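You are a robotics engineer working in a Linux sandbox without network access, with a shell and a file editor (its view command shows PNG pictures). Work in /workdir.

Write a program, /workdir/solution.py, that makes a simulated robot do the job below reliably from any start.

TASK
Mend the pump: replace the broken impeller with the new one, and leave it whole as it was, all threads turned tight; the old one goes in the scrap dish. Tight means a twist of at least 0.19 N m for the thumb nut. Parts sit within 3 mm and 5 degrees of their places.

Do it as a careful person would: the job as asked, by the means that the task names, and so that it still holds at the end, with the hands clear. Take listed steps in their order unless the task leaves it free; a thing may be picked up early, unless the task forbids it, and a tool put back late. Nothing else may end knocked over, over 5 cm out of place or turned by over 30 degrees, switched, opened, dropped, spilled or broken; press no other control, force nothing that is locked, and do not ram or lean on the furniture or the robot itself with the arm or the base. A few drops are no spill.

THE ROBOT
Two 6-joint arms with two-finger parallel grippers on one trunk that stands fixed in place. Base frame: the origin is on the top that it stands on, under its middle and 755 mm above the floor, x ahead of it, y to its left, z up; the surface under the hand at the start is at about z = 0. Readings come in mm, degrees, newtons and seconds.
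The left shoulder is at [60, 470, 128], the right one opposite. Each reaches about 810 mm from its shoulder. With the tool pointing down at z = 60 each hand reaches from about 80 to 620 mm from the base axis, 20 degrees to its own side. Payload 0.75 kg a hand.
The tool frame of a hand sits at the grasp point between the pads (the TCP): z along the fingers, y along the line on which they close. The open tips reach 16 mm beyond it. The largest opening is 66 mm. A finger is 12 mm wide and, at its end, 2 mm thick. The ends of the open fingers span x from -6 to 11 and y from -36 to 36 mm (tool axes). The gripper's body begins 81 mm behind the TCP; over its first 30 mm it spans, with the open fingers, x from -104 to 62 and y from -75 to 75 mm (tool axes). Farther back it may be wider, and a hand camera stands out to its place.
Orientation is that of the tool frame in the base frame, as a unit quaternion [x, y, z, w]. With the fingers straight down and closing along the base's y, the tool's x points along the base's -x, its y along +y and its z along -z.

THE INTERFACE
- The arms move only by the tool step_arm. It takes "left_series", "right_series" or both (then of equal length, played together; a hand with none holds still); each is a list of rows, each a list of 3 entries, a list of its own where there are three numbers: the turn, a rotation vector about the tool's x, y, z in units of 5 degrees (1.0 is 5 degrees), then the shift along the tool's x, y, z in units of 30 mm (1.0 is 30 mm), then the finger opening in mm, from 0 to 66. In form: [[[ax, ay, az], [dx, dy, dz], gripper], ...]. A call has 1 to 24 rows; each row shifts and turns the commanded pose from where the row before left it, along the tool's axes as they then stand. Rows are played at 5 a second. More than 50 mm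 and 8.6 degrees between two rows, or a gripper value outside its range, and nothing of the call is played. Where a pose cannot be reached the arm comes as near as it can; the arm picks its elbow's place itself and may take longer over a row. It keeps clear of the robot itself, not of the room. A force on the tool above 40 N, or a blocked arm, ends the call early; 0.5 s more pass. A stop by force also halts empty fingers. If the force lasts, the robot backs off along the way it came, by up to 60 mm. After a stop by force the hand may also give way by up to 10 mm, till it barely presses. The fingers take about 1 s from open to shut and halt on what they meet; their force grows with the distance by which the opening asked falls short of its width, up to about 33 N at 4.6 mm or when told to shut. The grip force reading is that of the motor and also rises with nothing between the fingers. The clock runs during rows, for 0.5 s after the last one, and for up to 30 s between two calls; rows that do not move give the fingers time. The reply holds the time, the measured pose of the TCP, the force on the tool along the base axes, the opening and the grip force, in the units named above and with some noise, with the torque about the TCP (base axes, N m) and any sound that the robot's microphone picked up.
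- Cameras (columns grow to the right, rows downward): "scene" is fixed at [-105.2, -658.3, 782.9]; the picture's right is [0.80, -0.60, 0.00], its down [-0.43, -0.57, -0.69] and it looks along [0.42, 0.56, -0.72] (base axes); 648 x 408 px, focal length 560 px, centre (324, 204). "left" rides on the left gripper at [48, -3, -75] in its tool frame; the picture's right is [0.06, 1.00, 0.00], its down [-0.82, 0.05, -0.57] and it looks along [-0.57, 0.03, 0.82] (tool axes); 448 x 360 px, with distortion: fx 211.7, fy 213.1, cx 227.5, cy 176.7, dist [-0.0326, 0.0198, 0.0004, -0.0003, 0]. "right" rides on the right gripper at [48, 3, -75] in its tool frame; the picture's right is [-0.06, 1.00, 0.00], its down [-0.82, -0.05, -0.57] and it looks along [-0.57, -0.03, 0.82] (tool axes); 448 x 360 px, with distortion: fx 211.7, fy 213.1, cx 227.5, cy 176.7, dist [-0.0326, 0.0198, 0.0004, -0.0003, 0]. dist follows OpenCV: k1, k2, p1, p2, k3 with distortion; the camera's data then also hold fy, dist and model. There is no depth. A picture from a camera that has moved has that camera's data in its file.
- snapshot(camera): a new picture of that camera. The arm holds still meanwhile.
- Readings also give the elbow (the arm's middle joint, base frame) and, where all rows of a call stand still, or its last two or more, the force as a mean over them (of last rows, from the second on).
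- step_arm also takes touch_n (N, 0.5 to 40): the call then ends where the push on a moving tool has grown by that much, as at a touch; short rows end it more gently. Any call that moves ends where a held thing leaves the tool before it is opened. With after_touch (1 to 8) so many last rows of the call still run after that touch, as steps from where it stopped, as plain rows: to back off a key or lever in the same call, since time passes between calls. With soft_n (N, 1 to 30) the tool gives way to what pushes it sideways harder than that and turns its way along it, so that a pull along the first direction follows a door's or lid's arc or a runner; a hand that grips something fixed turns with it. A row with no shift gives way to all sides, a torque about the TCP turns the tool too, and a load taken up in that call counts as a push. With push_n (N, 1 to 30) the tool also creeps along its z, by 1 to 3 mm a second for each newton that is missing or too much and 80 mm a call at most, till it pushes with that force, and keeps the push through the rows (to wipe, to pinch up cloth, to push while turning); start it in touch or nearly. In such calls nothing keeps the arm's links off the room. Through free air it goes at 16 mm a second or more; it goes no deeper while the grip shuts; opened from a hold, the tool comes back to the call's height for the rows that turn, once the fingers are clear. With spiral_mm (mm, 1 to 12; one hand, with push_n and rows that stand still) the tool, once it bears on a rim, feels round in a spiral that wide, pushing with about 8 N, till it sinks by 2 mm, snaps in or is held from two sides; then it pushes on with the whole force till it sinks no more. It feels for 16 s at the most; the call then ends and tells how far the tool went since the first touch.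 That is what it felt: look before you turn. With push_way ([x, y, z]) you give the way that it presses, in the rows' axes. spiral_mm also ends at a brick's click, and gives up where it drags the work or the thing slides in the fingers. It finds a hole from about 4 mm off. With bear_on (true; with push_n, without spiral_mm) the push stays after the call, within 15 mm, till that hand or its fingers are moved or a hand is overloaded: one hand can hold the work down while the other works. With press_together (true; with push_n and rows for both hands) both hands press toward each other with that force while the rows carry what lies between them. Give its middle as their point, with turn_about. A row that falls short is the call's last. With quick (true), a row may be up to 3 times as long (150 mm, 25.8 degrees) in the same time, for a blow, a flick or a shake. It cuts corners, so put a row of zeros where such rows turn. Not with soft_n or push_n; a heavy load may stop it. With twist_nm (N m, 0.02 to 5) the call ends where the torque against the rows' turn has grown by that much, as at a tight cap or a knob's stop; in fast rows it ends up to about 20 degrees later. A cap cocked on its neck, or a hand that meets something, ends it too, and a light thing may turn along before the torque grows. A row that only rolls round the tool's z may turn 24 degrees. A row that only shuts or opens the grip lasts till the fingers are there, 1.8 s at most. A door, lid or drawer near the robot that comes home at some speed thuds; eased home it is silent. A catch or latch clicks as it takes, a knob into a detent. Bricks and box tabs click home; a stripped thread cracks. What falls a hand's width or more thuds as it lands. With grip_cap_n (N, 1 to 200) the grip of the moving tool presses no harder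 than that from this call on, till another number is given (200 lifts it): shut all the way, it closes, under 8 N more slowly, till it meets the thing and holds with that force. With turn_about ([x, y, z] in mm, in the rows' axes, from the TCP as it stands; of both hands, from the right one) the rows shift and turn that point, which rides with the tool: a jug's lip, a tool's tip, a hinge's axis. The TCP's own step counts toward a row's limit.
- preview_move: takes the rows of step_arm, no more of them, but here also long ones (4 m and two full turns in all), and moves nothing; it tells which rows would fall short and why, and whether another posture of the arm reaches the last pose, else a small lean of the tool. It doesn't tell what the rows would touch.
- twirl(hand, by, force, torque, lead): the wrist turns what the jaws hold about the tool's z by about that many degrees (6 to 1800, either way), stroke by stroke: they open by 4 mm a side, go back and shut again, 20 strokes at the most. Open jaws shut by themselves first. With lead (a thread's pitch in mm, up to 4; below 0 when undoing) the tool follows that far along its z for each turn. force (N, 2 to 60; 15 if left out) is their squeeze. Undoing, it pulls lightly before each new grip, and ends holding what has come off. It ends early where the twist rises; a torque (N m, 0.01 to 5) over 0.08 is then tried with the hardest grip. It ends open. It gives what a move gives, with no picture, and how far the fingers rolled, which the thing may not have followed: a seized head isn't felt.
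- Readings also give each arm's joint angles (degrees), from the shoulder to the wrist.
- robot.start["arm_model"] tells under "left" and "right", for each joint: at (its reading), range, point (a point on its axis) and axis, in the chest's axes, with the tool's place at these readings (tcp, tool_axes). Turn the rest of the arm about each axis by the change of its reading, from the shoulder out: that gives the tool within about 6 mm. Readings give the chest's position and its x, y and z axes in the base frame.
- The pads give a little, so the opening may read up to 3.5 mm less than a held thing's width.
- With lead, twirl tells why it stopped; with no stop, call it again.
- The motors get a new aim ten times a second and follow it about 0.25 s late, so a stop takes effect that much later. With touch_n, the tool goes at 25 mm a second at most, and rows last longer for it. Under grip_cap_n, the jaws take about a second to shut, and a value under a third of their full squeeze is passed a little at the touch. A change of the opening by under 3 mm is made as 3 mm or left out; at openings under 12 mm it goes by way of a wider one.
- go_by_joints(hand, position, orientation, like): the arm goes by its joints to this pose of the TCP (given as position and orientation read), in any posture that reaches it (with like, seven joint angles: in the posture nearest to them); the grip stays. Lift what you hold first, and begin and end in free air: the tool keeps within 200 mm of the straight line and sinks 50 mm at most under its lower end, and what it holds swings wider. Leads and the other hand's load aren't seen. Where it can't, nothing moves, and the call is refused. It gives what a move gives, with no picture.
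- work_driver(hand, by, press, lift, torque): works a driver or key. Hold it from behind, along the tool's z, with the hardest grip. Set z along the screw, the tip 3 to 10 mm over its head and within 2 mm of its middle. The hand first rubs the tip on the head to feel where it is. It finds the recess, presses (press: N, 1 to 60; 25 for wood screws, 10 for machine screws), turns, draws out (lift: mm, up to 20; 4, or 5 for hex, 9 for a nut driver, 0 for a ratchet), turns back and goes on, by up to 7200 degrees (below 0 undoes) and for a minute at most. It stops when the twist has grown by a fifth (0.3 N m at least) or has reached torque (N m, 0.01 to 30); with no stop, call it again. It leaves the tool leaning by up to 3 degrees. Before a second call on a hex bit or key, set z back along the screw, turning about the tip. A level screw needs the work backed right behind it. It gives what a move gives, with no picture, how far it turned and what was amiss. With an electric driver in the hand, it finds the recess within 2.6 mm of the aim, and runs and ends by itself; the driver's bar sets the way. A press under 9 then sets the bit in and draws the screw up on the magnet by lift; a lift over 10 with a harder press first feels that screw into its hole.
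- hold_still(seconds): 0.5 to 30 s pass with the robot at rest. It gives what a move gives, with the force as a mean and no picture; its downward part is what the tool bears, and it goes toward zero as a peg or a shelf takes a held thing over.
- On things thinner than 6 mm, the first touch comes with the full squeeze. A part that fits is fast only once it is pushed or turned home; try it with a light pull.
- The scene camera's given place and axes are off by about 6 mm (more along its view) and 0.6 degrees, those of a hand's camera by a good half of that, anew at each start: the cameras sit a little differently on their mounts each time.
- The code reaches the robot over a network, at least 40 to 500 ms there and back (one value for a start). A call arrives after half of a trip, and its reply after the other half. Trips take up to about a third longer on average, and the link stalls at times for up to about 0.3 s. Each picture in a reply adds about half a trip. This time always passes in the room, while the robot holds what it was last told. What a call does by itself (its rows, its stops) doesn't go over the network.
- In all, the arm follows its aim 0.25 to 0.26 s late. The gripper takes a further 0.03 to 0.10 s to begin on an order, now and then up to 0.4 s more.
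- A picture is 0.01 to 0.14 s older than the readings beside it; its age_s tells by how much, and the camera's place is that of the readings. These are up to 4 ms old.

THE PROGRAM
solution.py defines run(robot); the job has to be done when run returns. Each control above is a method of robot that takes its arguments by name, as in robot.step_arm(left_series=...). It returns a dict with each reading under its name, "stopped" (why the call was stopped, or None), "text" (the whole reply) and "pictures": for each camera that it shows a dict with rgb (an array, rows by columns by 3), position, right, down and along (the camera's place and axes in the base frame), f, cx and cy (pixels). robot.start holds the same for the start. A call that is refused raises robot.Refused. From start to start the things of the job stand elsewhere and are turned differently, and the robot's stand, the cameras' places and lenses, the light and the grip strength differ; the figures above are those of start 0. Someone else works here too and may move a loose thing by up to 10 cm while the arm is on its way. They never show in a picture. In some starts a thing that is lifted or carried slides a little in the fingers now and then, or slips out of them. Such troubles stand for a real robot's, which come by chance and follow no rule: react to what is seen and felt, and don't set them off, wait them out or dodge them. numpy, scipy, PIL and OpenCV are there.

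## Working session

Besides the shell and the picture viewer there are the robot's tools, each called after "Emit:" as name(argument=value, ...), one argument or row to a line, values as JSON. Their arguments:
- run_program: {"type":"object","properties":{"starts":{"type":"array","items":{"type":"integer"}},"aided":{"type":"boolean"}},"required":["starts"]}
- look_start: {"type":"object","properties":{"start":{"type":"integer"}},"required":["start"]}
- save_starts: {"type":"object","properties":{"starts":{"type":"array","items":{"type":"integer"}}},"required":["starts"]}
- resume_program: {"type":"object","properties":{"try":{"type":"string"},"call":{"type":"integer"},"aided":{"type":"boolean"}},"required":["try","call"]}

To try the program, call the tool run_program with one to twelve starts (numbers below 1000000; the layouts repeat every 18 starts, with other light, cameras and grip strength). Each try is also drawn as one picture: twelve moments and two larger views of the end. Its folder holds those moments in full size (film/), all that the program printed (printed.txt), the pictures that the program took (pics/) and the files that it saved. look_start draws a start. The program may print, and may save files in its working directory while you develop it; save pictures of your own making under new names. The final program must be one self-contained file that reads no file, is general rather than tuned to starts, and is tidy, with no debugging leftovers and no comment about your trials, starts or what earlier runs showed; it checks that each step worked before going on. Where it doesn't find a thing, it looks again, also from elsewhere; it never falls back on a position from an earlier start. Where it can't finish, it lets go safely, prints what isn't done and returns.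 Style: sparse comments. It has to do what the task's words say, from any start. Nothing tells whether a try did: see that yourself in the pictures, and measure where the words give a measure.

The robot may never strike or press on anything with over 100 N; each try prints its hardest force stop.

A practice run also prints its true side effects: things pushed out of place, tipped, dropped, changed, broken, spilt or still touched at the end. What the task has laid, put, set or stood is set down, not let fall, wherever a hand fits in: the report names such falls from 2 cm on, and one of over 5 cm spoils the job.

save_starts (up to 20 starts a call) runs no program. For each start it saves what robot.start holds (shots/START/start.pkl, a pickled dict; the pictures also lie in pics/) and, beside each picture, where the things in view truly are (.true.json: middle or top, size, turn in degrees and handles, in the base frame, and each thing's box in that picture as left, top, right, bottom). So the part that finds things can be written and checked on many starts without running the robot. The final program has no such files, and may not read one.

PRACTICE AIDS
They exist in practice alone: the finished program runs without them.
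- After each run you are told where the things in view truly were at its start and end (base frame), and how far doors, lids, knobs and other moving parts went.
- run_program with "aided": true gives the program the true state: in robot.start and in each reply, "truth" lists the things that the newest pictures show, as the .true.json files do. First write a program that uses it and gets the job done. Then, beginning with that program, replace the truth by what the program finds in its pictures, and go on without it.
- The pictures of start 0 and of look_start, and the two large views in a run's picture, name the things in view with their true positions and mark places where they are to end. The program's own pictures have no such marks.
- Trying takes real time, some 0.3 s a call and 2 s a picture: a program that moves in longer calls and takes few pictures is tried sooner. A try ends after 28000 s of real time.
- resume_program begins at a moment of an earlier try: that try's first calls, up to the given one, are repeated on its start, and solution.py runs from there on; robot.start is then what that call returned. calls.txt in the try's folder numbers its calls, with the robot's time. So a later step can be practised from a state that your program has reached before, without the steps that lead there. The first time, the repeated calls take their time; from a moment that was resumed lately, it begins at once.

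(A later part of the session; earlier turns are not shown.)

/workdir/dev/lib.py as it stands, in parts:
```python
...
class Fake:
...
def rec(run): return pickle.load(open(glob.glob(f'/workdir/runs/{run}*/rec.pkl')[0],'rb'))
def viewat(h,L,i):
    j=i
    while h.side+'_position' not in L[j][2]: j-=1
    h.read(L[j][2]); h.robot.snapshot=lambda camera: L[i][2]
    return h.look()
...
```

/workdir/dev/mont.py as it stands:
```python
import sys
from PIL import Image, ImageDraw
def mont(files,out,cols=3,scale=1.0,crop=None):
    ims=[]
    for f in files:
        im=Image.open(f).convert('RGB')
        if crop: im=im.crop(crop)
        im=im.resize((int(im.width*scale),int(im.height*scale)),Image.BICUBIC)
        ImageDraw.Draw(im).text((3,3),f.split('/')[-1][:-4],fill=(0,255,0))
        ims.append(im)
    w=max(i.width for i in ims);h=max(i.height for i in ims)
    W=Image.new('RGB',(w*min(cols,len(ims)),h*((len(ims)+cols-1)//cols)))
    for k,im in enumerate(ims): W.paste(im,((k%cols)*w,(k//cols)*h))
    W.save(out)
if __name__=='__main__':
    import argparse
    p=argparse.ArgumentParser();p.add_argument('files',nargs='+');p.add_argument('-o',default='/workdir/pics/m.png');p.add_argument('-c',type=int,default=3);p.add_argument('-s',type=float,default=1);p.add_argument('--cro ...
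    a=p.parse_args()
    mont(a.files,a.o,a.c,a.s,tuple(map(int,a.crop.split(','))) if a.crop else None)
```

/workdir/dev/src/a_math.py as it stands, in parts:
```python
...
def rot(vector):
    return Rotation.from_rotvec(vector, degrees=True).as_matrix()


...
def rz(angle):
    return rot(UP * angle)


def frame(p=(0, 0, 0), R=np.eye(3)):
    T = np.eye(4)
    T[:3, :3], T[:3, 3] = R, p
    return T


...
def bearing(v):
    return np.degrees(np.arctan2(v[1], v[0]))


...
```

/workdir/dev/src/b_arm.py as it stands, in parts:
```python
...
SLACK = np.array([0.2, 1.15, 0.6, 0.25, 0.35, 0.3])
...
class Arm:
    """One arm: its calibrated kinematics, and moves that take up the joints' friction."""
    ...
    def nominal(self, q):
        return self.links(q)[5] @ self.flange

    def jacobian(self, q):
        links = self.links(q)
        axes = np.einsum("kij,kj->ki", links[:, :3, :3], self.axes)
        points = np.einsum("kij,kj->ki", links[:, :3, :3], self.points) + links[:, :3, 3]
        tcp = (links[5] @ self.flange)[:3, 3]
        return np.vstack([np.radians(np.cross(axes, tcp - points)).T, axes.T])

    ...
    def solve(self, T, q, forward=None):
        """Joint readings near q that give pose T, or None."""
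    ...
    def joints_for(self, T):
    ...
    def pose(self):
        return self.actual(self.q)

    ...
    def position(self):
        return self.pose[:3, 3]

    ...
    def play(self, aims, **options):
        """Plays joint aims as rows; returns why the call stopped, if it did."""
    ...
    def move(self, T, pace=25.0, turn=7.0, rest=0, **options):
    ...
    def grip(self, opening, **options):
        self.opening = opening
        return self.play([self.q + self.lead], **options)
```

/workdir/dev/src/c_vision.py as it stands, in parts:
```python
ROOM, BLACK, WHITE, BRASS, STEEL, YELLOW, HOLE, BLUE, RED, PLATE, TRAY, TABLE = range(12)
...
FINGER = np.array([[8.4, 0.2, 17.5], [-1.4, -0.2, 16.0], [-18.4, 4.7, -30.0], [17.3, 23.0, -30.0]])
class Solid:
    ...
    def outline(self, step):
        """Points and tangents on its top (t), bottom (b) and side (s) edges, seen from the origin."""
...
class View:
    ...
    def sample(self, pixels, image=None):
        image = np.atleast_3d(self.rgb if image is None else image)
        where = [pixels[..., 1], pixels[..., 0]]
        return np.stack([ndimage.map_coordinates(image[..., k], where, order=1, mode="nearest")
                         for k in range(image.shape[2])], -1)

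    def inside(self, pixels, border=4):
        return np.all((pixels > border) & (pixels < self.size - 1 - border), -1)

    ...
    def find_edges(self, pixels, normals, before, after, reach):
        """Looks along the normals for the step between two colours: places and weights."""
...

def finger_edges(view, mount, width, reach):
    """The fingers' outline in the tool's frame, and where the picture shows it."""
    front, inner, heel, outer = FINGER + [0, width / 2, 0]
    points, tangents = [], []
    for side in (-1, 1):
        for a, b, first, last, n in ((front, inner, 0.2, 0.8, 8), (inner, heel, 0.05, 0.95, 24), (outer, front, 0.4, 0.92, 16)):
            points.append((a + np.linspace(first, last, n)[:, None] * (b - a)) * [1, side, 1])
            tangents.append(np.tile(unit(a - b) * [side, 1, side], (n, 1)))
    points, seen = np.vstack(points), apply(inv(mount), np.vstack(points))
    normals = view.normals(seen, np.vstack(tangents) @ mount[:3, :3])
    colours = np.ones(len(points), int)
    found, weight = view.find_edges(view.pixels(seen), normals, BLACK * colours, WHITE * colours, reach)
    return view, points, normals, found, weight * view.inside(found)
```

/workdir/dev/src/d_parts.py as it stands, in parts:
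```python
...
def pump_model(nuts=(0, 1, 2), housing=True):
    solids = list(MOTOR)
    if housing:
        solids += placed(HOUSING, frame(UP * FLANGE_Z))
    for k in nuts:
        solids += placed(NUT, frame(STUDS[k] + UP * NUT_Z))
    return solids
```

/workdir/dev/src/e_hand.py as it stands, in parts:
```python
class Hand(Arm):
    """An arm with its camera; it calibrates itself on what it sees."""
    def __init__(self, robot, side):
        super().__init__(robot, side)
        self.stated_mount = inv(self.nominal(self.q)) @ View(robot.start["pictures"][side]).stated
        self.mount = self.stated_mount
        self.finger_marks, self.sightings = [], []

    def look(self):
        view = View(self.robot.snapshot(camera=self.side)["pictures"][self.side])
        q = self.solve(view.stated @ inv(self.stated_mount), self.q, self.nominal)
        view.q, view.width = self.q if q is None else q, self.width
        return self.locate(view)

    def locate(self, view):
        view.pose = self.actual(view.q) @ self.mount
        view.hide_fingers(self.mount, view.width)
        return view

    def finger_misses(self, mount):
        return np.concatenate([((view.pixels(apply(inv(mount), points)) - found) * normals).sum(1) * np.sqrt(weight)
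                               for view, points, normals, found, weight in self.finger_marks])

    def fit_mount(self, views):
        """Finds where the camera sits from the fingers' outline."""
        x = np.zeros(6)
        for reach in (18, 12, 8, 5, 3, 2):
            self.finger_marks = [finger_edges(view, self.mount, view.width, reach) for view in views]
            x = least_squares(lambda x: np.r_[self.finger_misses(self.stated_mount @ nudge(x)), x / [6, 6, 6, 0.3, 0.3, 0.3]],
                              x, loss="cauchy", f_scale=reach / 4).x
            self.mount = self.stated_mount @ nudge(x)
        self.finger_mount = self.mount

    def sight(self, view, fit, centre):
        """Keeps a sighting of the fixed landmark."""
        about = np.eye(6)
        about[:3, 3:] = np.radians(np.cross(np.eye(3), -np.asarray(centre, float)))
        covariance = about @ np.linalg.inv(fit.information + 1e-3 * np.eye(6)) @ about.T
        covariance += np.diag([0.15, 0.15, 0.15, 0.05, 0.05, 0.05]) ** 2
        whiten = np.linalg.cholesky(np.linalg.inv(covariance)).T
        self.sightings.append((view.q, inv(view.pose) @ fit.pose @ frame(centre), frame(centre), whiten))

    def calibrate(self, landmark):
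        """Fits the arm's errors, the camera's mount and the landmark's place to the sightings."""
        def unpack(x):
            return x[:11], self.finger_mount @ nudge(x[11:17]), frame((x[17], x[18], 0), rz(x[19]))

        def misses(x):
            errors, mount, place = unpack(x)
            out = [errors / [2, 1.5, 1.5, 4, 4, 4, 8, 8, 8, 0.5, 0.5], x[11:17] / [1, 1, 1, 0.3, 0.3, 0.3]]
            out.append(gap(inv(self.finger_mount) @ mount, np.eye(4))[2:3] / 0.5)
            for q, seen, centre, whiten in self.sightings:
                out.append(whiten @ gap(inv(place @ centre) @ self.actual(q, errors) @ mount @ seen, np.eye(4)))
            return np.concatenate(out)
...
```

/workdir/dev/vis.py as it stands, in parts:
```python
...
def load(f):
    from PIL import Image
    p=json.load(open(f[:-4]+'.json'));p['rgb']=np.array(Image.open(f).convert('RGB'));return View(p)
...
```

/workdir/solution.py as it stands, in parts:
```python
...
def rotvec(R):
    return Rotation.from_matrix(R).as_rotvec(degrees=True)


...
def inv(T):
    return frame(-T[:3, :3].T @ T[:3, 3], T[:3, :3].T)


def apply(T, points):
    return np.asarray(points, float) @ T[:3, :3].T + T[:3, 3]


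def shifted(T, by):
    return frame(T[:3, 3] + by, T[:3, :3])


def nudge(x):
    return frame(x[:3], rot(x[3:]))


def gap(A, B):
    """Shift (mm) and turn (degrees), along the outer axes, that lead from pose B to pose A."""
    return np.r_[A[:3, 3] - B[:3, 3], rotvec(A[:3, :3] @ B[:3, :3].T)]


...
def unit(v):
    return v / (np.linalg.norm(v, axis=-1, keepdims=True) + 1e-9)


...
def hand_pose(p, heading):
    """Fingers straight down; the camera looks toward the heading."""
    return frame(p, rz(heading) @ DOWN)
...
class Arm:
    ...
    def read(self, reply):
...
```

View /workdir/pics/m.png

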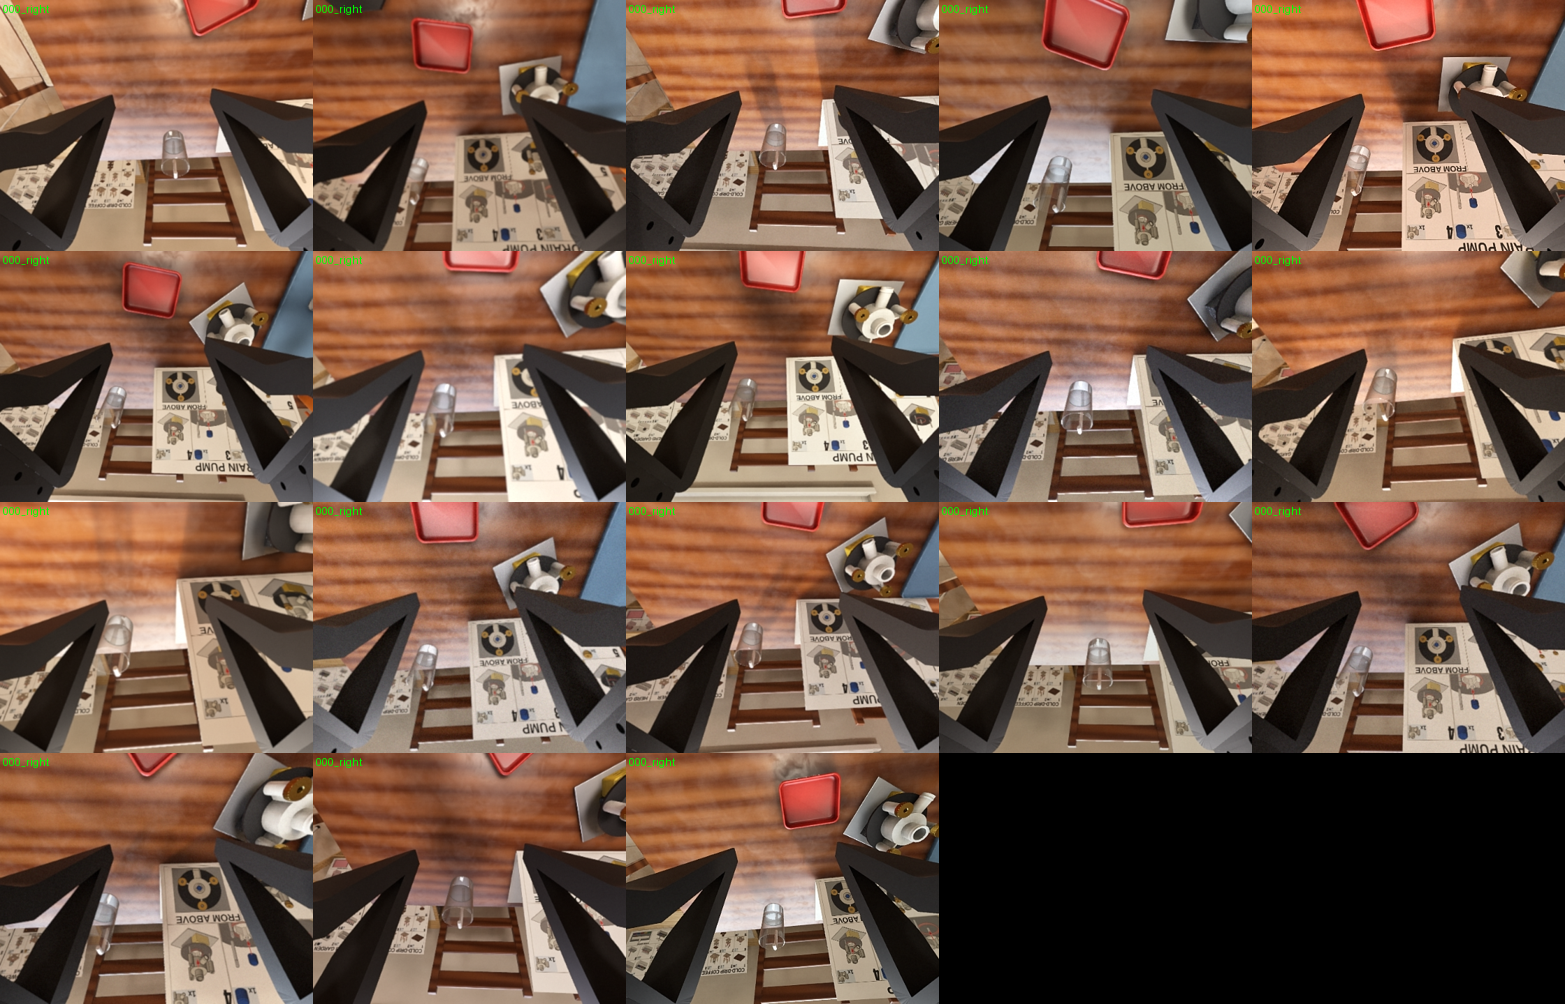

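```bash
cd /workdir/dev; python3 - <<'E'
import re
s=open('src/c_vision.py').read()
i=s.index('def finger_edges')
s=s[:i]+'''def finger_outline(view, mount):
    """Points on the fingers' outline in the tool's frame, and their outward normals in the picture."""
    front, inner, heel, outer = FINGER + [0, view.width / 2, 0]
    points, tangents = [], []
    for side in (-1, 1):
        for a, b, first, last, n in ((front, inner, 0.2, 0.8, 8), (inner, heel, 0.05, 0.95, 24), (outer, front, 0.4, 0.92, 16)):
            points.append((a + np.linspace(first, last, n)[:, None] * (b - a)) * [1, side, 1])
            tangents.append(np.tile(unit(a - b) * [side, 1, side], (n, 1)))
    points = np.vstack(points)
    return points, view.normals(apply(inv(mount), points), np.vstack(tangents) @ mount[:3, :3])
'''
open('src/c_vision.py','w').write(s)
s=open('src/e_hand.py').read()
i=s.index('    def finger_misses');j=s.index('    def sight')
s=s[:i]+'''    def fit_mount(self, views):
        """Finds where the camera sits from the fingers' outline."""
        shifts = np.mgrid[-12:13:1.5, -12:13:1.5, -15:16:1.5].reshape(3, -1).T
        score = -np.sum(shifts ** 2, 1) / 50 * len(views)
        for view in views:
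            dark = np.clip((125 - view.rgb.max(2)) / 30, 0, 1) * np.clip((35 - view.rgb[..., 0] + view.rgb[..., 2]) / 15, 0, 1)
            points, normals = finger_outline(view, self.stated_mount)
            pixels = view.pixels(apply(inv(self.stated_mount), points) - shifts[:, None])
            for side in (-1, 1):
                score -= side * view.sample(pixels + 2.5 * side * normals, ndimage.gaussian_filter(dark, 1.5)).sum((1, 2))
        x = np.r_[shifts[score.argmax()], 0, 0, 0]
        for reach in (5, 3, 2):
            marks = []
            for view in views:
                mount = self.stated_mount @ nudge(x)
                points, normals = finger_outline(view, mount)
                colours = np.ones(len(points), int)
                found, weight = view.find_edges(view.pixels(apply(inv(mount), points)), normals, BLACK * colours, WHITE * colours, reach)
                marks.append((view, points, normals, found, np.sqrt(weight) * view.inside(found)))

            def misses(x):
                back = inv(self.stated_mount @ nudge(x))
                return np.concatenate([((view.pixels(apply(back, points)) - found) * normals).sum(1) * weight
                                       for view, points, normals, found, weight in marks] + [x / [6, 6, 6, 0.3, 0.3, 0.3]])

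            x = least_squares(misses, x, loss="cauchy", f_scale=reach / 4).x
        self.mount = self.finger_mount = self.stated_mount @ nudge(x)
        return np.mean(np.abs(misses(x)) < 1)

'''+s[j:]
s=s.replace("self.finger_marks, self.sightings = [], []","self.sightings = []")
open('src/e_hand.py','w').write(s)
E
cat > t10.py <<'E'
from lib import *
import time
for s in range(18):
    st=pickle.load(open(f'../shots/{s}/start.pkl','rb'))
    o=[]
    for side in ('right','left'):
        h=Hand(Fake(st),side); L=[('start',{},st)]; v=viewat(h,L,0); t=time.time(); m=h.fit_mount([v])
        o+=[gap(h.mount,h.stated_mount),round(m,2),round(time.time()-t,2)]
    print(s,*o)
E
python3 t10.py; cat ../runs/004_start7/solution.py | tail -60
```

```text
0 [ 0.16 -1.91 -1.2  -0.06  0.07  0.26] 1.0 0.1 [-3.94  0.29  3.84 -0.09  0.05 -0.15] 1.0 0.07
1 [ 3.88  0.13 -0.04  0.02  0.02  0.11] 0.99 0.07 [ 0.91 -0.71  1.34  0.02 -0.07 -0.05] 0.98 0.07
2 [-0.93 -1.02 -5.14  0.11 -0.06  0.1 ] 0.95 0.07 [-0.95  2.05  4.62 -0.08 -0.01 -0.05] 1.0 0.07
3 [-1.45 -0.62  4.66  0.23  0.05  0.14] 1.0 0.07 [ 0.97 -3.82 -1.34  0.03  0.02 -0.15] 1.0 0.07
4 [-1.71  0.39 -1.73  0.09  0.02 -0.02] 0.94 0.07 [ 0.26 -2.38  1.19 -0.46  0.03 -0.15] 0.99 0.07
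5 [ 0.14  1.14 -5.52  0.44  0.01  0.34] 0.95 0.07 [ -0.75  -3.69 -11.28   0.03   0.03  -0.02] 0.75 0.08
6 [-0.32 -0.85  4.24 -0.17  0.01  0.33] 0.99 0.07 [-0.21 -2.44 -1.01 -0.13  0.04 -0.42] 0.99 0.07
7 [-2.59  1.62 -3.39  0.16 -0.33 -0.01] 0.96 0.07 [-0.07  0.34 -9.82 -0.3  -0.07  0.03] 0.99 0.07
8 [ 2.39 -1.43  0.51 -0.02  0.02  0.08] 0.93 0.07 [-2.95 -1.26  8.08 -0.21 -0.01 -0.18] 0.99 0.08
9 [ 3.98 -1.27 -2.62  0.16 -0.33 -0.03] 0.97 0.08 [ 0.95 -1.67  4.05  0.28  0.05 -0.39] 0.98 0.07
10 [ 0.3   2.83  1.82  0.02 -0.01  0.  ] 0.96 0.07 [-5.41  0.68  4.6  -0.28 -0.18 -0.17] 0.98 0.07
11 [-3.52  3.08 -3.23 -0.11  0.25  0.06] 0.98 0.07 [ 0.02 -4.26  0.69 -0.11  0.    0.16] 1.0 0.07
12 [-0.09 -3.3   2.89  0.05 -0.1   0.61] 0.95 0.07 [ 1.57  0.09  2.97 -0.29  0.08 -0.15] 0.99 0.07
13 [-0.13  3.14 -0.2   0.09 -0.58  0.23] 0.99 0.07 [ 0.06 -2.42  6.56  0.01 -0.27 -0.32] 1.0 0.07
14 [-5.99  0.53  1.02  0.52  0.05  0.02] 0.97 0.07 [ 0.43 -2.43  0.76  0.14 -0.01  0.06] 0.99 0.07
15 [-4.1  -3.13  3.41 -0.05 -0.06  0.28] 0.96 0.07 [-3.29 -1.69  6.25 -0.31 -0.11 -0.37] 0.98 0.07
16 [-3.35 -0.29  7.99  0.09 -0.17 -0.06] 0.97 0.07 [ 4.24 -0.96 -2.98 -0.31 -0.09  0.2 ] 0.97 0.07
17 [-0.89 -0.48  2.31 -0.02  0.12 -0.01] 0.94 0.07 [ 2.05  4.25 -2.38  0.05 -0.1  -0.12] 1.0 0.07
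        return out
    def go(s,p,R=None,grip=None,mm=30.,deg=7.,still=0,**kw):
        R=s.cR if R is None else R
        rows=s.rows(p,R,grip,mm,deg)
        rows+= [[[0,0,0],[0,0,0],rows[-1][2]]]*still
        if grip is not None: s.grip=grip
        for i in range(0,len(rows),24):
            s.last=s.r.step_arm(**{s.side+'_series':rows[i:i+24]},**kw)
            if s.last['stopped']: break
        s.cp=np.array(p,float); s.cR=R
        s.say('go')
        return s.last
    def say(s,t):
        l=s.last
        print(t,s.side,'t',l['time'],'cmd',s.cp,'meas',s.p,'err',s.p-s.cp,'rerr',Rot.from_matrix(s.R@s.cR.T).as_rotvec(degrees=True),'F',l[s.side+'_contact_force'],'T',l[s.side+'_ft_torque'],'w',l[s.side+'_grip_width'],l[s.side+'_gripper_force'],'stop',l['stopped'],'pics',list(l.get('pictures',{})))
LOG=[]
def snap(robot,cam,tag=''):
    r=robot.snapshot(camera=cam)
    LOG.append((tag,cam,r))
    pickle.dump(LOG,open('log.pkl','wb'))
    return r
def truth(r,name):
    return [t for t in r['truth'] if t['name']==name]
class Rec:
    def __init__(s, robot):
        s._r=robot; s.start=robot.start; s.Refused=robot.Refused; s.log=[('start',{},s._slim(robot.start))]
    def _slim(s,r): return dict(r)
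    def __getattr__(s,name):
        f=getattr(s._r,name)
        def g(**kw):
            r=f(**kw); s.log.append((name,kw,s._slim(r))); return r
        return g
    def dump(s):
        import pickle; pickle.dump(s.log,open('rec.pkl','wb'))
def run(robot):
    robot=Rec(robot)
    try: main(robot)
    finally: robot.dump()
def main(robot):
    R=A(robot,'right')
    c=np.array(truth(robot.start,'drain pump motor')[0]['centre'])*[1,1,0]
    S=lambda: robot.snapshot(camera='right')
    R0=rz(50)@DOWN
    R.go(c+[-30,-40,230],R0); S()
    p0=c+[-10,-10,175]
    R.go(p0,R0); S()
    rad=(c-[60,-470,0]); rad/=np.linalg.norm(rad); tan=np.array([-rad[1],rad[0],0]); up=np.array([0,0,1.])
    for d in (rad,tan,up):
        for k in [2,4,6,8,10,12,10,8,6,4,2,0,-2,-4,-6,-4,-2,0]:
            R.go(p0+k*d)
            if k in (12,-6,0,6): S()
    for a in [-40,-80,-120,-80,-40,0,40,80,120,160,120,80,40,0]:
        R.go(p0,rz(a)@R0,deg=8); S()
    for d in (rad,tan):
      for a in [5,10,5,0,-5,-10,-5,0]:
        R.go(p0,Rot.from_rotvec(a*d,degrees=True).as_matrix()@R0); S()
    for d in ([-60,0,0],[0,-60,0],[-60,-60,0],[30,-60,0],[-60,30,0],[-100,-100,0],[0,0,40],[-60,-60,80]):
        R.go(p0+d,R0); S()
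    for g in (50,40,30,20,10,0,66):
        R.go(R.cp,grip=g,still=4); S()
```

```bash
cd /workdir/dev; cat > t12.py <<'E'
from lib import *
for run in ('005_start7','004_start7','004_start0'):
    L=rec(run); a=Arm(Fake(L[0][2]),'right'); C=a.nominal(a.q); D=[];TT=[]
    for name,kw,r in L[1:]:
        if name!='step_arm': continue
        for t,s,g in kw['right_series']: C=C@frame(np.array(s)*30,rot(np.array(t)*5))
        a.read(r); qc=a.solve(C,a.q,a.nominal)
        if qc is None: continue
        J=a.jacobian(a.q); tau=np.degrees(J[:3].T@a.force)/1000+J[3:].T@a.torque
        D.append(qc-a.q);TT.append(tau)
    D=np.array(D);TT=np.array(TT)
    if run=='004_start0': D=D[:60];TT=TT[:60]
    print(run,len(D))
    for j in range(6):
        A=np.c_[D[:,j],np.ones(len(D))]; c=np.linalg.lstsq(A,TT[:,j],rcond=None)[0]
        print(j,c,'res',(TT[:,j]-A@c).std().round(3),'tau sd',TT[:,j].std().round(3),'deg err',((TT[:,j]-A@c).std()/abs(c[0])).round(2),D[:,j].std().round(2))
print(r['text'])
E
python3 t12.py
```

```text
005_start7 140
0 [-0.82 -0.07] res 0.265 tau sd 0.29 deg err 0.32 0.14
1 [0.21 0.86] res 1.15 tau sd 1.157 deg err 5.42 0.62
2 [-3.79  0.41] res 2.626 tau sd 3.026 deg err 0.69 0.4
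3 [-0.08  0.02] res 0.145 tau sd 0.146 deg err 1.71 0.18
4 [ 0.27 -0.69] res 1.948 tau sd 1.949 deg err 7.19 0.24
5 [-0.06 -0.01] res 0.033 tau sd 0.035 deg err 0.53 0.22
004_start7 101
0 [-0.74 -0.07] res 0.268 tau sd 0.285 deg err 0.36 0.13
1 [0.68 1.03] res 1.05 tau sd 1.143 deg err 1.54 0.66
2 [-5.98  0.95] res 1.881 tau sd 3.33 deg err 0.31 0.46
3 [ 0.16 -0.03] res 0.135 tau sd 0.138 deg err 0.85 0.16
4 [4.41 0.67] res 1.686 tau sd 2.03 deg err 0.38 0.26
5 [-0.1  -0.02] res 0.024 tau sd 0.033 deg err 0.25 0.23
004_start0 60
0 [-1.17 -0.3 ] res 0.249 tau sd 0.316 deg err 0.21 0.17
1 [0.15 0.45] res 0.991 tau sd 0.994 deg err 6.8 0.52
2 [-5.89 -2.76] res 1.493 tau sd 2.699 deg err 0.25 0.38
3 [-0.35  0.32] res 0.189 tau sd 0.19 deg err 0.53 0.07
4 [ 3.6  -0.52] res 1.067 tau sd 1.326 deg err 0.3 0.22
5 [-0.07 -0.02] res 0.028 tau sd 0.031 deg err 0.39 0.18
taken
```

```bash
cd /workdir/dev; cat > t12.py <<'E'
from lib import *
for run in ('005_start7','004_start7'):
    L=rec(run); a=Arm(Fake(L[0][2]),'right'); C=a.nominal(a.q); D=[];TT=[];Js=[]
    for name,kw,r in L[1:]:
        if name!='step_arm': continue
        for t,s,g in kw['right_series']: C=C@frame(np.array(s)*30,rot(np.array(t)*5))
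        a.read(r); qc=a.solve(C,a.q,a.nominal)
        if qc is None: continue
        J=a.jacobian(a.q); sw=bearing(a.position[:2]-a.shoulder[:2]); R=rz(sw)
        D.append(qc-a.q);TT.append(np.r_[R.T@a.force,R.T@a.torque])
    D=np.array(D);TT=np.array(TT)
    print(run,len(D))
    for j in range(6):
        A=np.c_[D,np.ones(len(D))]; c=np.linalg.lstsq(A,TT[:,j],rcond=None)[0]
        print(j,c,'res',(TT[:,j]-A@c).std().round(3),'sd',TT[:,j].std().round(3))
    if run[2]=='4':
        for d,t in list(zip(D,TT))[:56]: print(d,t)
E
python3 t12.py
```

```text
005_start7 140
0 [ -8.19  -9.46  10.11 -16.4   11.34  -2.25  -5.29] res 5.971 sd 10.269
1 [-2.45 -0.12 -0.14 -0.92  0.32 -0.3  -0.11] res 0.578 sd 0.683
2 [-3.47 -0.27  7.14 -8.53  3.91 -0.91 -0.88] res 3.644 sd 4.47
3 [-0.04  0.    0.05 -0.1   0.01 -0.01  0.02] res 0.079 sd 0.082
4 [-0.24  0.03 -0.09 -0.25 -0.53 -0.01 -0.03] res 0.258 sd 0.282
5 [ 0.05 -0.01  0.01  0.05  0.01  0.05 -0.01] res 0.031 sd 0.035
004_start7 101
0 [11.49 -9.97  9.59  8.29  0.85 -4.26 -9.38] res 4.724 sd 11.152
1 [-2.45  0.09 -0.02 -0.73 -0.57 -0.2  -0.12] res 0.59 sd 0.669
2 [ 5.19  0.05  7.72  4.25  0.79 -1.7  -2.34] res 2.238 sd 4.049
3 [-0.14 -0.07 -0.06 -0.05  0.    0.07 -0.02] res 0.058 sd 0.069
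4 [ 0.4  -0.05 -0.04  0.55 -0.71 -0.09 -0.23] res 0.201 sd 0.279
5 [ 0.1  -0.01  0.    0.04  0.02  0.07  0.01] res 0.023 sd 0.034
[ 0.26  0.53 -0.72 -0.09 -0.27 -0.31] [-13.18  -0.71  -5.6   -0.09   0.34  -0.02]
[ 0.18  0.5  -0.69 -0.04 -0.43  0.08] [-15.39  -0.59  -3.4   -0.1    0.34   0.04]
[ 0.17  0.37 -0.52 -0.1  -0.05  0.08] [-16.9   -0.8   -5.6   -0.05  -0.2    0.05]
[ 0.12  0.28 -0.33 -0.05 -0.05  0.02] [-17.36   0.39  -5.1   -0.08  -0.33   0.02]
[ 0.14  0.22 -0.36 -0.05  0.03  0.05] [-16.81   0.19  -6.2   -0.05  -0.34   0.02]
[ 0.17  0.21 -0.41 -0.1   0.    0.07] [-17.25   0.08  -5.4   -0.05  -0.25   0.02]
[ 0.13  0.13 -0.33 -0.1  -0.    0.04] [-17.34  -0.11  -6.    -0.06  -0.38   0.03]
[ 0.13  0.12 -0.1  -0.1  -0.23  0.03] [-16.65  -0.31  -6.1   -0.07  -0.32   0.03]
[ 0.14 -0.33  0.6  -0.1  -0.48  0.04] [-6.01 -0.44 -0.5  -0.1   0.04  0.04]
[-0.   -0.73  0.44  0.22 -0.32  0.05] [ 9.82 -0.55  4.2   0.08  0.38  0.02]
[ 0.02 -1.15  0.66  0.18 -0.48  0.07] [12.73 -1.38  4.7   0.12  0.37  0.05]
[ 0.02 -1.57  0.59  0.18 -0.25  0.07] [16.34 -0.72  4.4   0.08  0.36  0.05]
[ 0.03 -1.93  0.6   0.14 -0.26  0.08] [18.18 -1.53  3.9   0.1   0.35  0.02]
[-0.01 -2.09  0.47  0.19 -0.12  0.04] [20.47  0.24  3.2   0.06  0.36  0.04]
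[ 0.   -2.01  0.51  0.19 -0.23  0.04] [19.88  0.02  3.1   0.05  0.36  0.  ]
[-0.   -1.82  0.24  0.19 -0.16  0.04] [20.65 -0.91  4.    0.09  0.33  0.05]
[ 0.01 -1.9   0.46  0.19 -0.3   0.05] [20.63 -1.19  2.5   0.05  0.38  0.06]
[ 0.   -1.41 -0.31  0.19 -0.02  0.04] [ 3.12 -0.78 -4.    0.08 -0.11  0.05]
[-0.   -1.02 -0.58  0.19  0.11  0.04] [-6.21 -0.35 -6.8   0.08 -0.21  0.03]
[-0.03 -0.69 -0.68  0.23  0.25  0.  ] [-8.12 -0.24 -7.2   0.07 -0.37  0.03]
[ 0.05 -0.57 -0.68  0.17  0.29  0.1 ] [-8.37  0.09 -6.9   0.08 -0.33  0.04]
[-0.03 -0.55 -0.43  0.22  0.11  0.01] [-7.85 -0.34 -5.4   0.08 -0.29  0.07]
[ 0.08 -0.54 -0.46  0.21  0.13  0.12] [-9.69 -0.91 -7.2   0.08 -0.32  0.02]
[-0.03 -0.54 -0.45  0.21  0.12  0.01] [-0.72 -0.06 -2.2   0.07  0.01  0.02]
[ 0.03 -0.56 -0.32  0.21  0.01  0.07] [-10.98  -0.18  -5.4    0.05  -0.23   0.03]
[ 0.03 -0.49 -0.39  0.25  0.11  0.07] [-10.33  -0.63  -5.     0.08  -0.28   0.03]
[-0.24 -0.53 -0.29  0.25  0.05 -0.2 ] [-5.98  0.63 -4.    0.08 -0.26 -0.04]
[-0.25 -0.53 -0.23  0.15  0.04 -0.36] [-8.42  0.47 -5.4   0.04 -0.26 -0.04]
[-0.32 -0.58 -0.14  0.15 -0.   -0.42] [-9.32 -0.03 -4.3   0.08 -0.18 -0.05]
[-0.25 -0.58 -0.08  0.16 -0.06 -0.35] [-6.54 -0.02 -4.3   0.07 -0.19 -0.04]
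[-0.2  -0.57 -0.05  0.16 -0.09 -0.42] [-0.39  0.32 -1.3   0.04 -0.05 -0.05]
[-0.28 -0.65  0.1   0.16 -0.17 -0.49] [-3.4   1.61 -2.2   0.02 -0.12 -0.02]
[-0.26 -0.65  0.09  0.17 -0.15 -0.47] [ 0.13  0.63 -1.7   0.08 -0.13 -0.06]
[-0.24 -0.67  0.11  0.17 -0.16 -0.35] [-0.55  0.97 -0.5   0.05 -0.13 -0.06]
[-0.36 -0.68  0.18  0.17 -0.21 -0.47] [-4.9   0.84 -2.7   0.04 -0.22 -0.02]
[-0.13 -0.61  0.08  0.22 -0.08 -0.24] [-0.26  0.31  0.    0.08  0.08 -0.01]
[ 0.02 -0.61  0.07  0.22 -0.07 -0.04] [-2.89 -0.6  -2.7   0.05 -0.25  0.06]
[-0.   -0.58  0.04  0.22 -0.07 -0.06] [ 5.01 -1.17  2.3   0.06  0.18  0.02]
[ 0.01 -0.63 -0.26  0.17  0.18 -0.05] [-4.21 -0.25 -3.7   0.04 -0.36  0.03]
[-0.04 -0.66 -0.32  0.22  0.11  0.  ] [-9.51  0.03 -5.9   0.05 -0.37  0.02]
[-0.   -0.64 -0.42  0.18  0.1   0.04] [-8.73  0.03 -6.4   0.08 -0.33  0.03]
[-0.05 -0.6  -0.41  0.22  0.14 -0.  ] [-10.15   0.02  -7.4    0.05  -0.32   0.01]
[-0.03 -0.68 -0.37  0.17  0.08  0.02] [-9.67 -0.1  -6.9   0.06 -0.3   0.05]
[-0.02 -0.72 -0.44  0.17  0.19  0.03] [-9.85 -0.51 -7.5   0.03 -0.33  0.01]
[-0.06 -0.7   0.09  0.22 -0.25 -0.01] [-8.53 -0.06 -4.5   0.02 -0.07  0.  ]
[-0.03 -0.73  0.53  0.17 -0.52  0.02] [0.86 0.06 1.6  0.04 0.32 0.01]
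[-0.07 -0.69  0.47  0.22 -0.39 -0.02] [10.44  0.73  5.3   0.06  0.39 -0.01]
[-0.08 -0.64  0.44  0.22 -0.41 -0.03] [ 9.46 -0.6   5.6   0.01  0.36 -0.01]
[-0.04 -0.66  0.53  0.22 -0.48  0.  ] [8.82 0.18 4.8  0.05 0.36 0.04]
[-0.   -0.49  0.23  0.16 -0.2   0.04] [10.33  0.39  5.2   0.    0.35  0.03]
[-0.03 -0.5   0.56  0.21 -0.41  0.02] [ 5.64  1.04  4.2   0.06  0.36 -0.01]
[-0.07 -0.45  0.44  0.21 -0.34 -0.02] [7.16 0.61 5.1  0.03 0.36 0.04]
[-0.03 -0.47  0.56  0.21 -0.45  0.01] [ 7.52 -0.13  4.7   0.05  0.35  0.05]
[-0.03 -0.5   0.15  0.21 -0.    0.01] [-3.46 -0.53 -1.1   0.   -0.27  0.  ]
[-0.03 -0.58 -0.09  0.22  0.06  0.01] [-3.2  -0.84 -3.    0.03 -0.36  0.02]
[-0.04 -0.58 -0.37  0.22  0.08 -0.  ] [-10.24  -0.19  -6.7    0.01  -0.32   0.  ]
```

```bash
cd /workdir/dev; cat >> src/b_arm.py <<'E'

    def settle(self, T, within=0.5, tries=5):
        """Nudges each joint that still sticks short of pose T."""
        goal = self.joints_for(T)
        for _ in range(tries):
            miss = gap(T, self.pose)
            if np.abs(miss / [1, 1, 2, 1, 1, 2]).max() < within:
                break
            self.play([goal + np.clip((goal - self.q) / 0.06, -1, 1) * SLACK] * 2)
        return gap(T, self.pose)
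E
cat > rec.py <<'E'
import pickle
np.set_printoptions(precision=2, suppress=True, linewidth=200)
class Rec:
    def __init__(s, robot):
        s._r=robot; s.start=robot.start; s.Refused=robot.Refused; s.log=[('start',{},dict(robot.start))]; s.base=0
    def __getattr__(s,name):
        f=getattr(s._r,name)
        def g(**kw):
            r=f(**kw); s.log.append((name,kw,dict(r))); return r
        return g
    def dump(s):
        pickle.dump(s.log,open('rec.pkl','wb'))
    def n(s): return s.base+len(s.log)-1
def keep(robot,name,hands,**more):
    pickle.dump((robot.n(),[{k:v for k,v in h.__dict__.items() if k!='robot'} for h in hands],more),open(name+'.ck','wb'))
    print('CHECKPOINT',name,'call',robot.n())
def back(robot,path):
    n,ds,more=pickle.load(open('/workdir/runs/'+path+'.ck','rb')); robot.base=n; hs=[]
    for d in ds:
        h=Hand.__new__(Hand); h.__dict__.update(d); h.robot=robot; hs.append(h)
    return hs,more
def truth(r,name):
    return [t for t in r['truth'] if t['name']==name]
def say(h,t,P=np.eye(4)):
    T=inv(P)@h.pose
    print(h.robot.n(),t,'t',h.reply['time'],'p',T[:3,3],'tilt',rotvec(T[:3,:3]@hand_pose([0,0,0],bearing(-T[:2,0]))[:3,:3].T)[:2],'hd',round(bearing(-T[:2,0]),1),'F',h.force,'T',h.torque,'w',h.width,h.squeeze,'stop',h.reply['stopped'])
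def words(h):
    t=h.reply['text']; print('   >>',' | '.join(l for l in t.split('\n') if not l.startswith(('left','right_','chest','time'))))
def run(robot):
    robot=Rec(robot)
    try: main(robot)
    finally:
        robot.dump(); print('.'*1500)
E
cat > exp2.py <<'E'
def main(robot):
    h=Hand(robot,'right'); t=truth(robot.start,'drain pump motor')[0]
    P=frame([*t['centre'][:2],0],rz(t['yaw']+90)); c=P[:3,3]
    sw=bearing(c[:2]-h.shoulder[:2])
    views=[h.locate(h.look())]
    h.move(hand_pose([330,-330,200],sw+60),rest=1); h.grip(30); views.append(h.look()); h.grip(66);views.append(h.look())
    print('mount',h.fit_mount(views),gap(h.mount,h.stated_mount))
    first=True
    for d,hd in (((-20,0,220),0),((0,0,180),-70),((0,0,180),70),((-50,0,170),150),((0,60,170),60),((20,0,170),0),((0,-60,170),-60),((-30,0,170),-150),((-90,0,170),180-20),((-40,0,165),0)):
        h.move(hand_pose(c+rz(sw)@d,sw+hd),rest=1); v=h.look()
        if first: f=max((Fit([v],pump_model(),shifted(P,[dx,dy,0]),[20,20,10,5,5,5],reaches=(16,12,8,5,3,2)) for dx in (-15,0,15) for dy in (-15,0,15)),key=lambda f:f.count)
        else: f=Fit([v],pump_model(),P,[5,5,5,2,2,2],reaches=(12,8,5,3,2,2))
        first=False
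        print(round(f.count),f.score.round(2),gap(f.pose@frame([0,0,100]),P@frame([0,0,100])))
        h.sight(v,f,[0,0,80]); P=h.calibrate(P); c=P[:3,3]
    print(h.errors,gap(h.mount,h.finger_mount),P[:2,3])
    keep(robot,'cal',[h],P=P)
    n=apply(P,STUDS[2]); hd=sw
    h.opening=36
    T=hand_pose(n+[0,0,145],hd); h.move(T,rest=1); say(h,'above',P); print(h.settle(T)); say(h,'settled',P); h.look()
    T=hand_pose(n+[0,0,117],hd); h.move(T,pace=5,rest=1); say(h,'down',P); print(h.settle(T)); say(h,'settled',P); h.look()
    keep(robot,'nut',[h],P=P)
    h.read(robot.twirl(hand='right',by=-360,force=20,lead=-1)); say(h,'twirl',P); words(h); h.look()
    h.read(robot.twirl(hand='right',by=-360,force=20,lead=-1)); say(h,'twirl',P); words(h); h.look()
    h.opening=h.width
    h.play([h.q+h.lead]*3); say(h,'null',P)
E
cat > mk.sh <<'E'
#!/bin/bash
cd /workdir/dev; cat src/[a-y]_*.py rec.py $1 > ../solution.py; python3 -m py_compile ../solution.py
E
chmod +x mk.sh; ./mk.sh exp2.py
```

```text
(no output)
```

Emit:
run_program(
  starts=[7],
  aided=true,
)

```text
start 7: the program ran to its end; ended at 179 s after 42 calls; force stops 0; side effects: none; picture: runs/006_start7/film.png
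truly, at the start (base frame, mm): drain pump motor middle [360.0, -110.0, 52.0], turned -94.0 degrees; new impeller middle [291.0, 144.0, 16.0], turned -151.0 degrees; pump housing middle [358.0, -110.0, 90.0], turned -94.0 degrees; thumb nut middle [412.0, -114.0, 104.0], turned -94.0 degrees; thumb nut middle [342.0, -61.0, 104.0], turned -94.0 degrees; thumb nut middle [335.0, -155.0, 104.0], turned -94.0 degrees; pump scrap top [249.0, -330.0, 4.0], turned -99.0 degrees; scrap dish middle [249.0, -330.0, 15.0], turned -99.0 degrees; large fountain tier middle [60.0, -140.0, 16.0], turned -81.0 degrees; drain pump leaflet middle [595.0, -100.0, 133.0], turned -90.0 degrees
truly, at the end (base frame, mm): drain pump motor middle [359.0, -112.0, 52.0], turned -94.0 degrees; new impeller middle [291.0, 144.0, 16.0], turned -151.0 degrees; pump housing middle [357.0, -111.0, 90.0], turned -94.0 degrees; shaft cap middle [359.0, -112.0, 83.0], turned -94.0 degrees; thumb nut middle [411.0, -115.0, 104.0], turned -94.0 degrees; thumb nut middle [341.0, -63.0, 104.0], turned -94.0 degrees; thumb nut middle [334.0, -157.0, 105.0], turned -172.0 degrees; broken impeller middle [359.0, -111.0, 66.0], turned -94.0 degrees; pump scrap top [249.0, -330.0, 4.0], turned -99.0 degrees; scrap dish middle [249.0, -330.0, 15.0], turned -99.0 degrees; drain pump leaflet middle [595.0, -100.0, 133.0], turned -90.0 degrees; large fountain tier middle [60.0, -140.0, 16.0], turned -81.0 degrees; pump spares tray middle [325.0, 150.0, 8.0], turned -90.0 degrees; sparkling water jug middle [635.0, -460.0, 65.0], turned 0.0 degrees
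6.1 p [-21.74 -46.64 145.81] tilt [0.18 0.03] hd 55.6 F [ -8.8 -10.2  -3.6] T [ 0.12 -0.27 -0.04] w 36.0 0.0 stop None
32 down t 58.2 p [-20.48 -47.65 114.65] tilt [-0.31 -0.1 ] hd 55.4 F [1.2 2.2 5.6] T [-0.15  0.31  0.07] w 36.0 0.1 stop None
[-0.15 -0.34  0.49  0.01 -0.07  0.15]
36 settled t 62.0 p [-21.86 -46.78 116.51] tilt [-0.02  0.07] hd 55.4 F [-10.2  -9.5  -3.2] T [ 0.18 -0.31  0.03] w 36.0 0.0 stop None
CHECKPOINT nut call 37
38 twirl t 105.9 p [-21.96 -46.56 117.76] tilt [-0.41  0.22] hd -133.4 F [5.1 3.7 7. ] T [-0.28  0.33 -0.04] w 22.3 18.1 stop the arm has no room for the strokes
   >> fingers rolled: -128.0 | strokes: 6 | stopped: the arm has no room for the strokes
40 twirl t 177.4 p [-21.89 -47.73 104.78] tilt [-1.22 -0.66] hd -131.9 F [-0.4 -0.3 -0.5] T [ 0.09 -0.26 -0.01] w 65.7 0.1 stop None
   >> fingers rolled: -169.0 | strokes: 4
42 null t 178.7 p [-21.88 -47.75 104.77] tilt [-1.12 -0.61] hd -131.9 F [-1.5  0.2 -0.2] T [ 0.12 -0.17 -0.01] w 65.7 0.0 stop None
.........................................................................................................................................................................................................................................................................................................................................................................................................................................................................................................................................................................................................................................................................................................................................................................................................................................................................................................................................................................................................................................................................................................................................................................................................................................................................................................................................................................................................................................................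...................................................................................................
```

```bash
cd /workdir; cat runs/006_start7/printed.txt | head -40; ls runs/006_start7/pics; cd dev; python3 - <<'E'
from lib import *
L=rec('006')
for i in (38,40): print(L[i][2]['text'])
print(L[0][2]['arm_model']['right']['range'])
E
python3 mont.py $(ls ../runs/006_start7/pics/*right.png | tail -4) -c 2 -s 1.6
```

```text
mount 0.9761904761904762 [-2.52  1.67 -3.38  0.21 -0.36 -0.02]
405 0.93 [ -9.02 -13.85  -2.42  -0.71   5.13  -1.82]
440 0.96 [ 4.03 -4.42 -0.09 -0.62  3.17 -0.4 ]
394 0.89 [-0.17  0.82  0.41  0.36 -0.14 -0.15]
288 0.95 [ 1.29 -1.46 -0.03  0.1   0.02 -0.13]
239 0.92 [ 0.35 -0.3   0.87 -0.25 -0.02 -0.04]
376 0.96 [ 0.08 -0.29 -0.11  0.03  0.12  0.1 ]
275 0.99 [ 0.37 -0.17 -0.48  0.24  0.11 -0.04]
332 0.9 [-0.11  0.21  0.07  0.   -0.03 -0.  ]
154 0.81 [ 0.42  0.18 -0.28  0.09  0.47 -0.35]
453 0.95 [-0.2  -0.08  0.17  0.15 -0.04  0.02]
[ 0.    0.67 -0.45 -3.83 -3.96 -0.71  0.    0.    2.61  0.04  0.15] [ 0.27 -0.98  0.09 -0.23  0.21  0.06] [ 382.98 -119.32]
CHECKPOINT cal call 27
28 above t 54.2 p [-19.83 -48.73 145.22] tilt [-0.29 -0.1 ] hd 55.6 F [11.9 13.6  1.3] T [-0.16  0.34 -0.05] w 36.0 0.0 stop None
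[-0.28 -0.46 -0.81 -0.18 -0.01 -0.04]
30 settled t 56.1 p [-21.74 -46.64 145.81] tilt [0.18 0.03] hd 55.6 F [ -8.8 -10.2  -3.6] T [ 0.12 -0.27 -0.04] w 36.0 0.0 stop None
32 down t 58.2 p [-20.48 -47.65 114.65] tilt [-0.31 -0.1 ] hd 55.4 F [1.2 2.2 5.6] T [-0.15  0.31  0.07] w 36.0 0.1 stop None
[-0.15 -0.34  0.49  0.01 -0.07  0.15]
36 settled t 62.0 p [-21.86 -46.78 116.51] tilt [-0.02  0.07] hd 55.4 F [-10.2  -9.5  -3.2] T [ 0.18 -0.31  0.03] w 36.0 0.0 stop None
CHECKPOINT nut call 37
38 twirl t 105.9 p [-21.96 -46.56 117.76] tilt [-0.41  0.22] hd -133.4 F [5.1 3.7 7. ] T [-0.28  0.33 -0.04] w 22.3 18.1 stop the arm has no room for the strokes
   >> fingers rolled: -128.0 | strokes: 6 | stopped: the arm has no room for the strokes
40 twirl t 177.4 p [-21.89 -47.73 104.78] tilt [-1.22 -0.66] hd -131.9 F [-0.4 -0.3 -0.5] T [ 0.09 -0.26 -0.01] w 65.7 0.1 stop None
   >> fingers rolled: -169.0 | strokes: 4
42 null t 178.7 p [-21.88 -47.75 104.77] tilt [-1.12 -0.61] hd -131.9 F [-1.5  0.2 -0.2] T [ 0.12 -0.17 -0.01] w 65.7 0.0 stop None
.....................................................................................................................................................................................................................................................................................................................................................................................................................................................................................................................................................................................................................................................................................................................................................................................................................................................................................................................................................................................................................................................................................................................................................................................................................................................................................................................................................................................................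.......................................................................................................................................................
000_left.json
000_left.png
000_right.json
000_right.png
000_scene.json
000_scene.png
001_right.json
001_right.png
005_right.json
005_right.png
007_right.json
007_right.png
009_right.json
009_right.png
012_right.json
012_right.png
015_right.json
015_right.png
017_right.json
017_right.png
020_right.json
020_right.png
022_right.json
022_right.png
025_right.json
025_right.png
027_right.json
027_right.png
031_right.json
031_right.png
035_right.json
035_right.png
039_right.json
039_right.png
046_right.json
046_right.png
049_right.json
049_right.png
052_right.json
052_right.png
time: 105.9
left_position: [299.9, 470.0, 323.2]
left_orientation: [0.0, 1.0, -0.003, -0.004]
left_contact_force: [0.5, -0.2, 0.7]
left_ft_torque: [0.01, 0.01, 0.02]
left_grip_width: 66.0
left_gripper_force: 0.0
left_joint angles: [-0.2, -19.4, 0.0, 91.5, 0.3, 108.4, -0.2]
left_elbow: [16.0, 470.0, 431.0]
right_position: [336.0, -166.3, 117.9]
right_orientation: [0.94, 0.338, -0.048, -0.012]
right_contact_force: [5.1, 3.7, 7.0]
right_ft_torque: [-0.28, 0.33, -0.04]
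right_grip_width: 22.3
right_gripper_force: 18.1
right_joint angles: [46.0, 15.4, 0.0, 90.9, 3.8, 77.9, -174.6]
right_elbow: [155.0, -370.9, 401.0]
chest position: [0.0, 0.1, 128.0]
chest axes: [[1.0, 0.0, 0.0001], [0.0, 1.0, 0.0], [-0.0001, 0.0, 1.0]]
fingers rolled: -128.0
strokes: 6
stopped: the arm has no room for the strokes
time: 177.4
left_position: [299.9, 470.0, 323.2]
left_orientation: [0.0, 1.0, -0.003, -0.004]
left_contact_force: [0.0, 0.2, -0.1]
left_mean force: [0.02, 0.06, -0.01]
left_ft_torque: [0.02, 0.03, 0.04]
left_grip_width: 66.0
left_gripper_force: 0.0
left_joint angles: [-0.2, -19.4, 0.0, 91.5, 0.3, 108.4, -0.2]
left_elbow: [16.0, 470.0, 431.0]
right_position: [336.1, -167.8, 104.7]
right_orientation: [0.936, 0.349, -0.044, -0.002]
right_contact_force: [-0.4, -0.3, -0.5]
right_mean force: [-1.21, -0.04, -1.04]
right_ft_torque: [0.09, -0.26, -0.01]
right_grip_width: 65.7
right_gripper_force: 0.1
right_joint angles: [46.4, 16.1, 0.0, 92.7, 2.5, 75.6, -175.3]
right_elbow: [156.9, -368.0, 400.1]
chest position: [0.0, 0.1, 128.0]
chest axes: [[1.0, 0.0, 0.0], [0.0, 1.0, 0.0], [0.0, 0.0, 1.0]]
fingers rolled: -169.0
strokes: 4
[[-175.0, 175.0], [-104.0, 70.0], [0.0, 0.0], [2.0, 178.0], [-175.0, 175.0], [-105.0, 126.0], [-175.0, 175.0]]
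```

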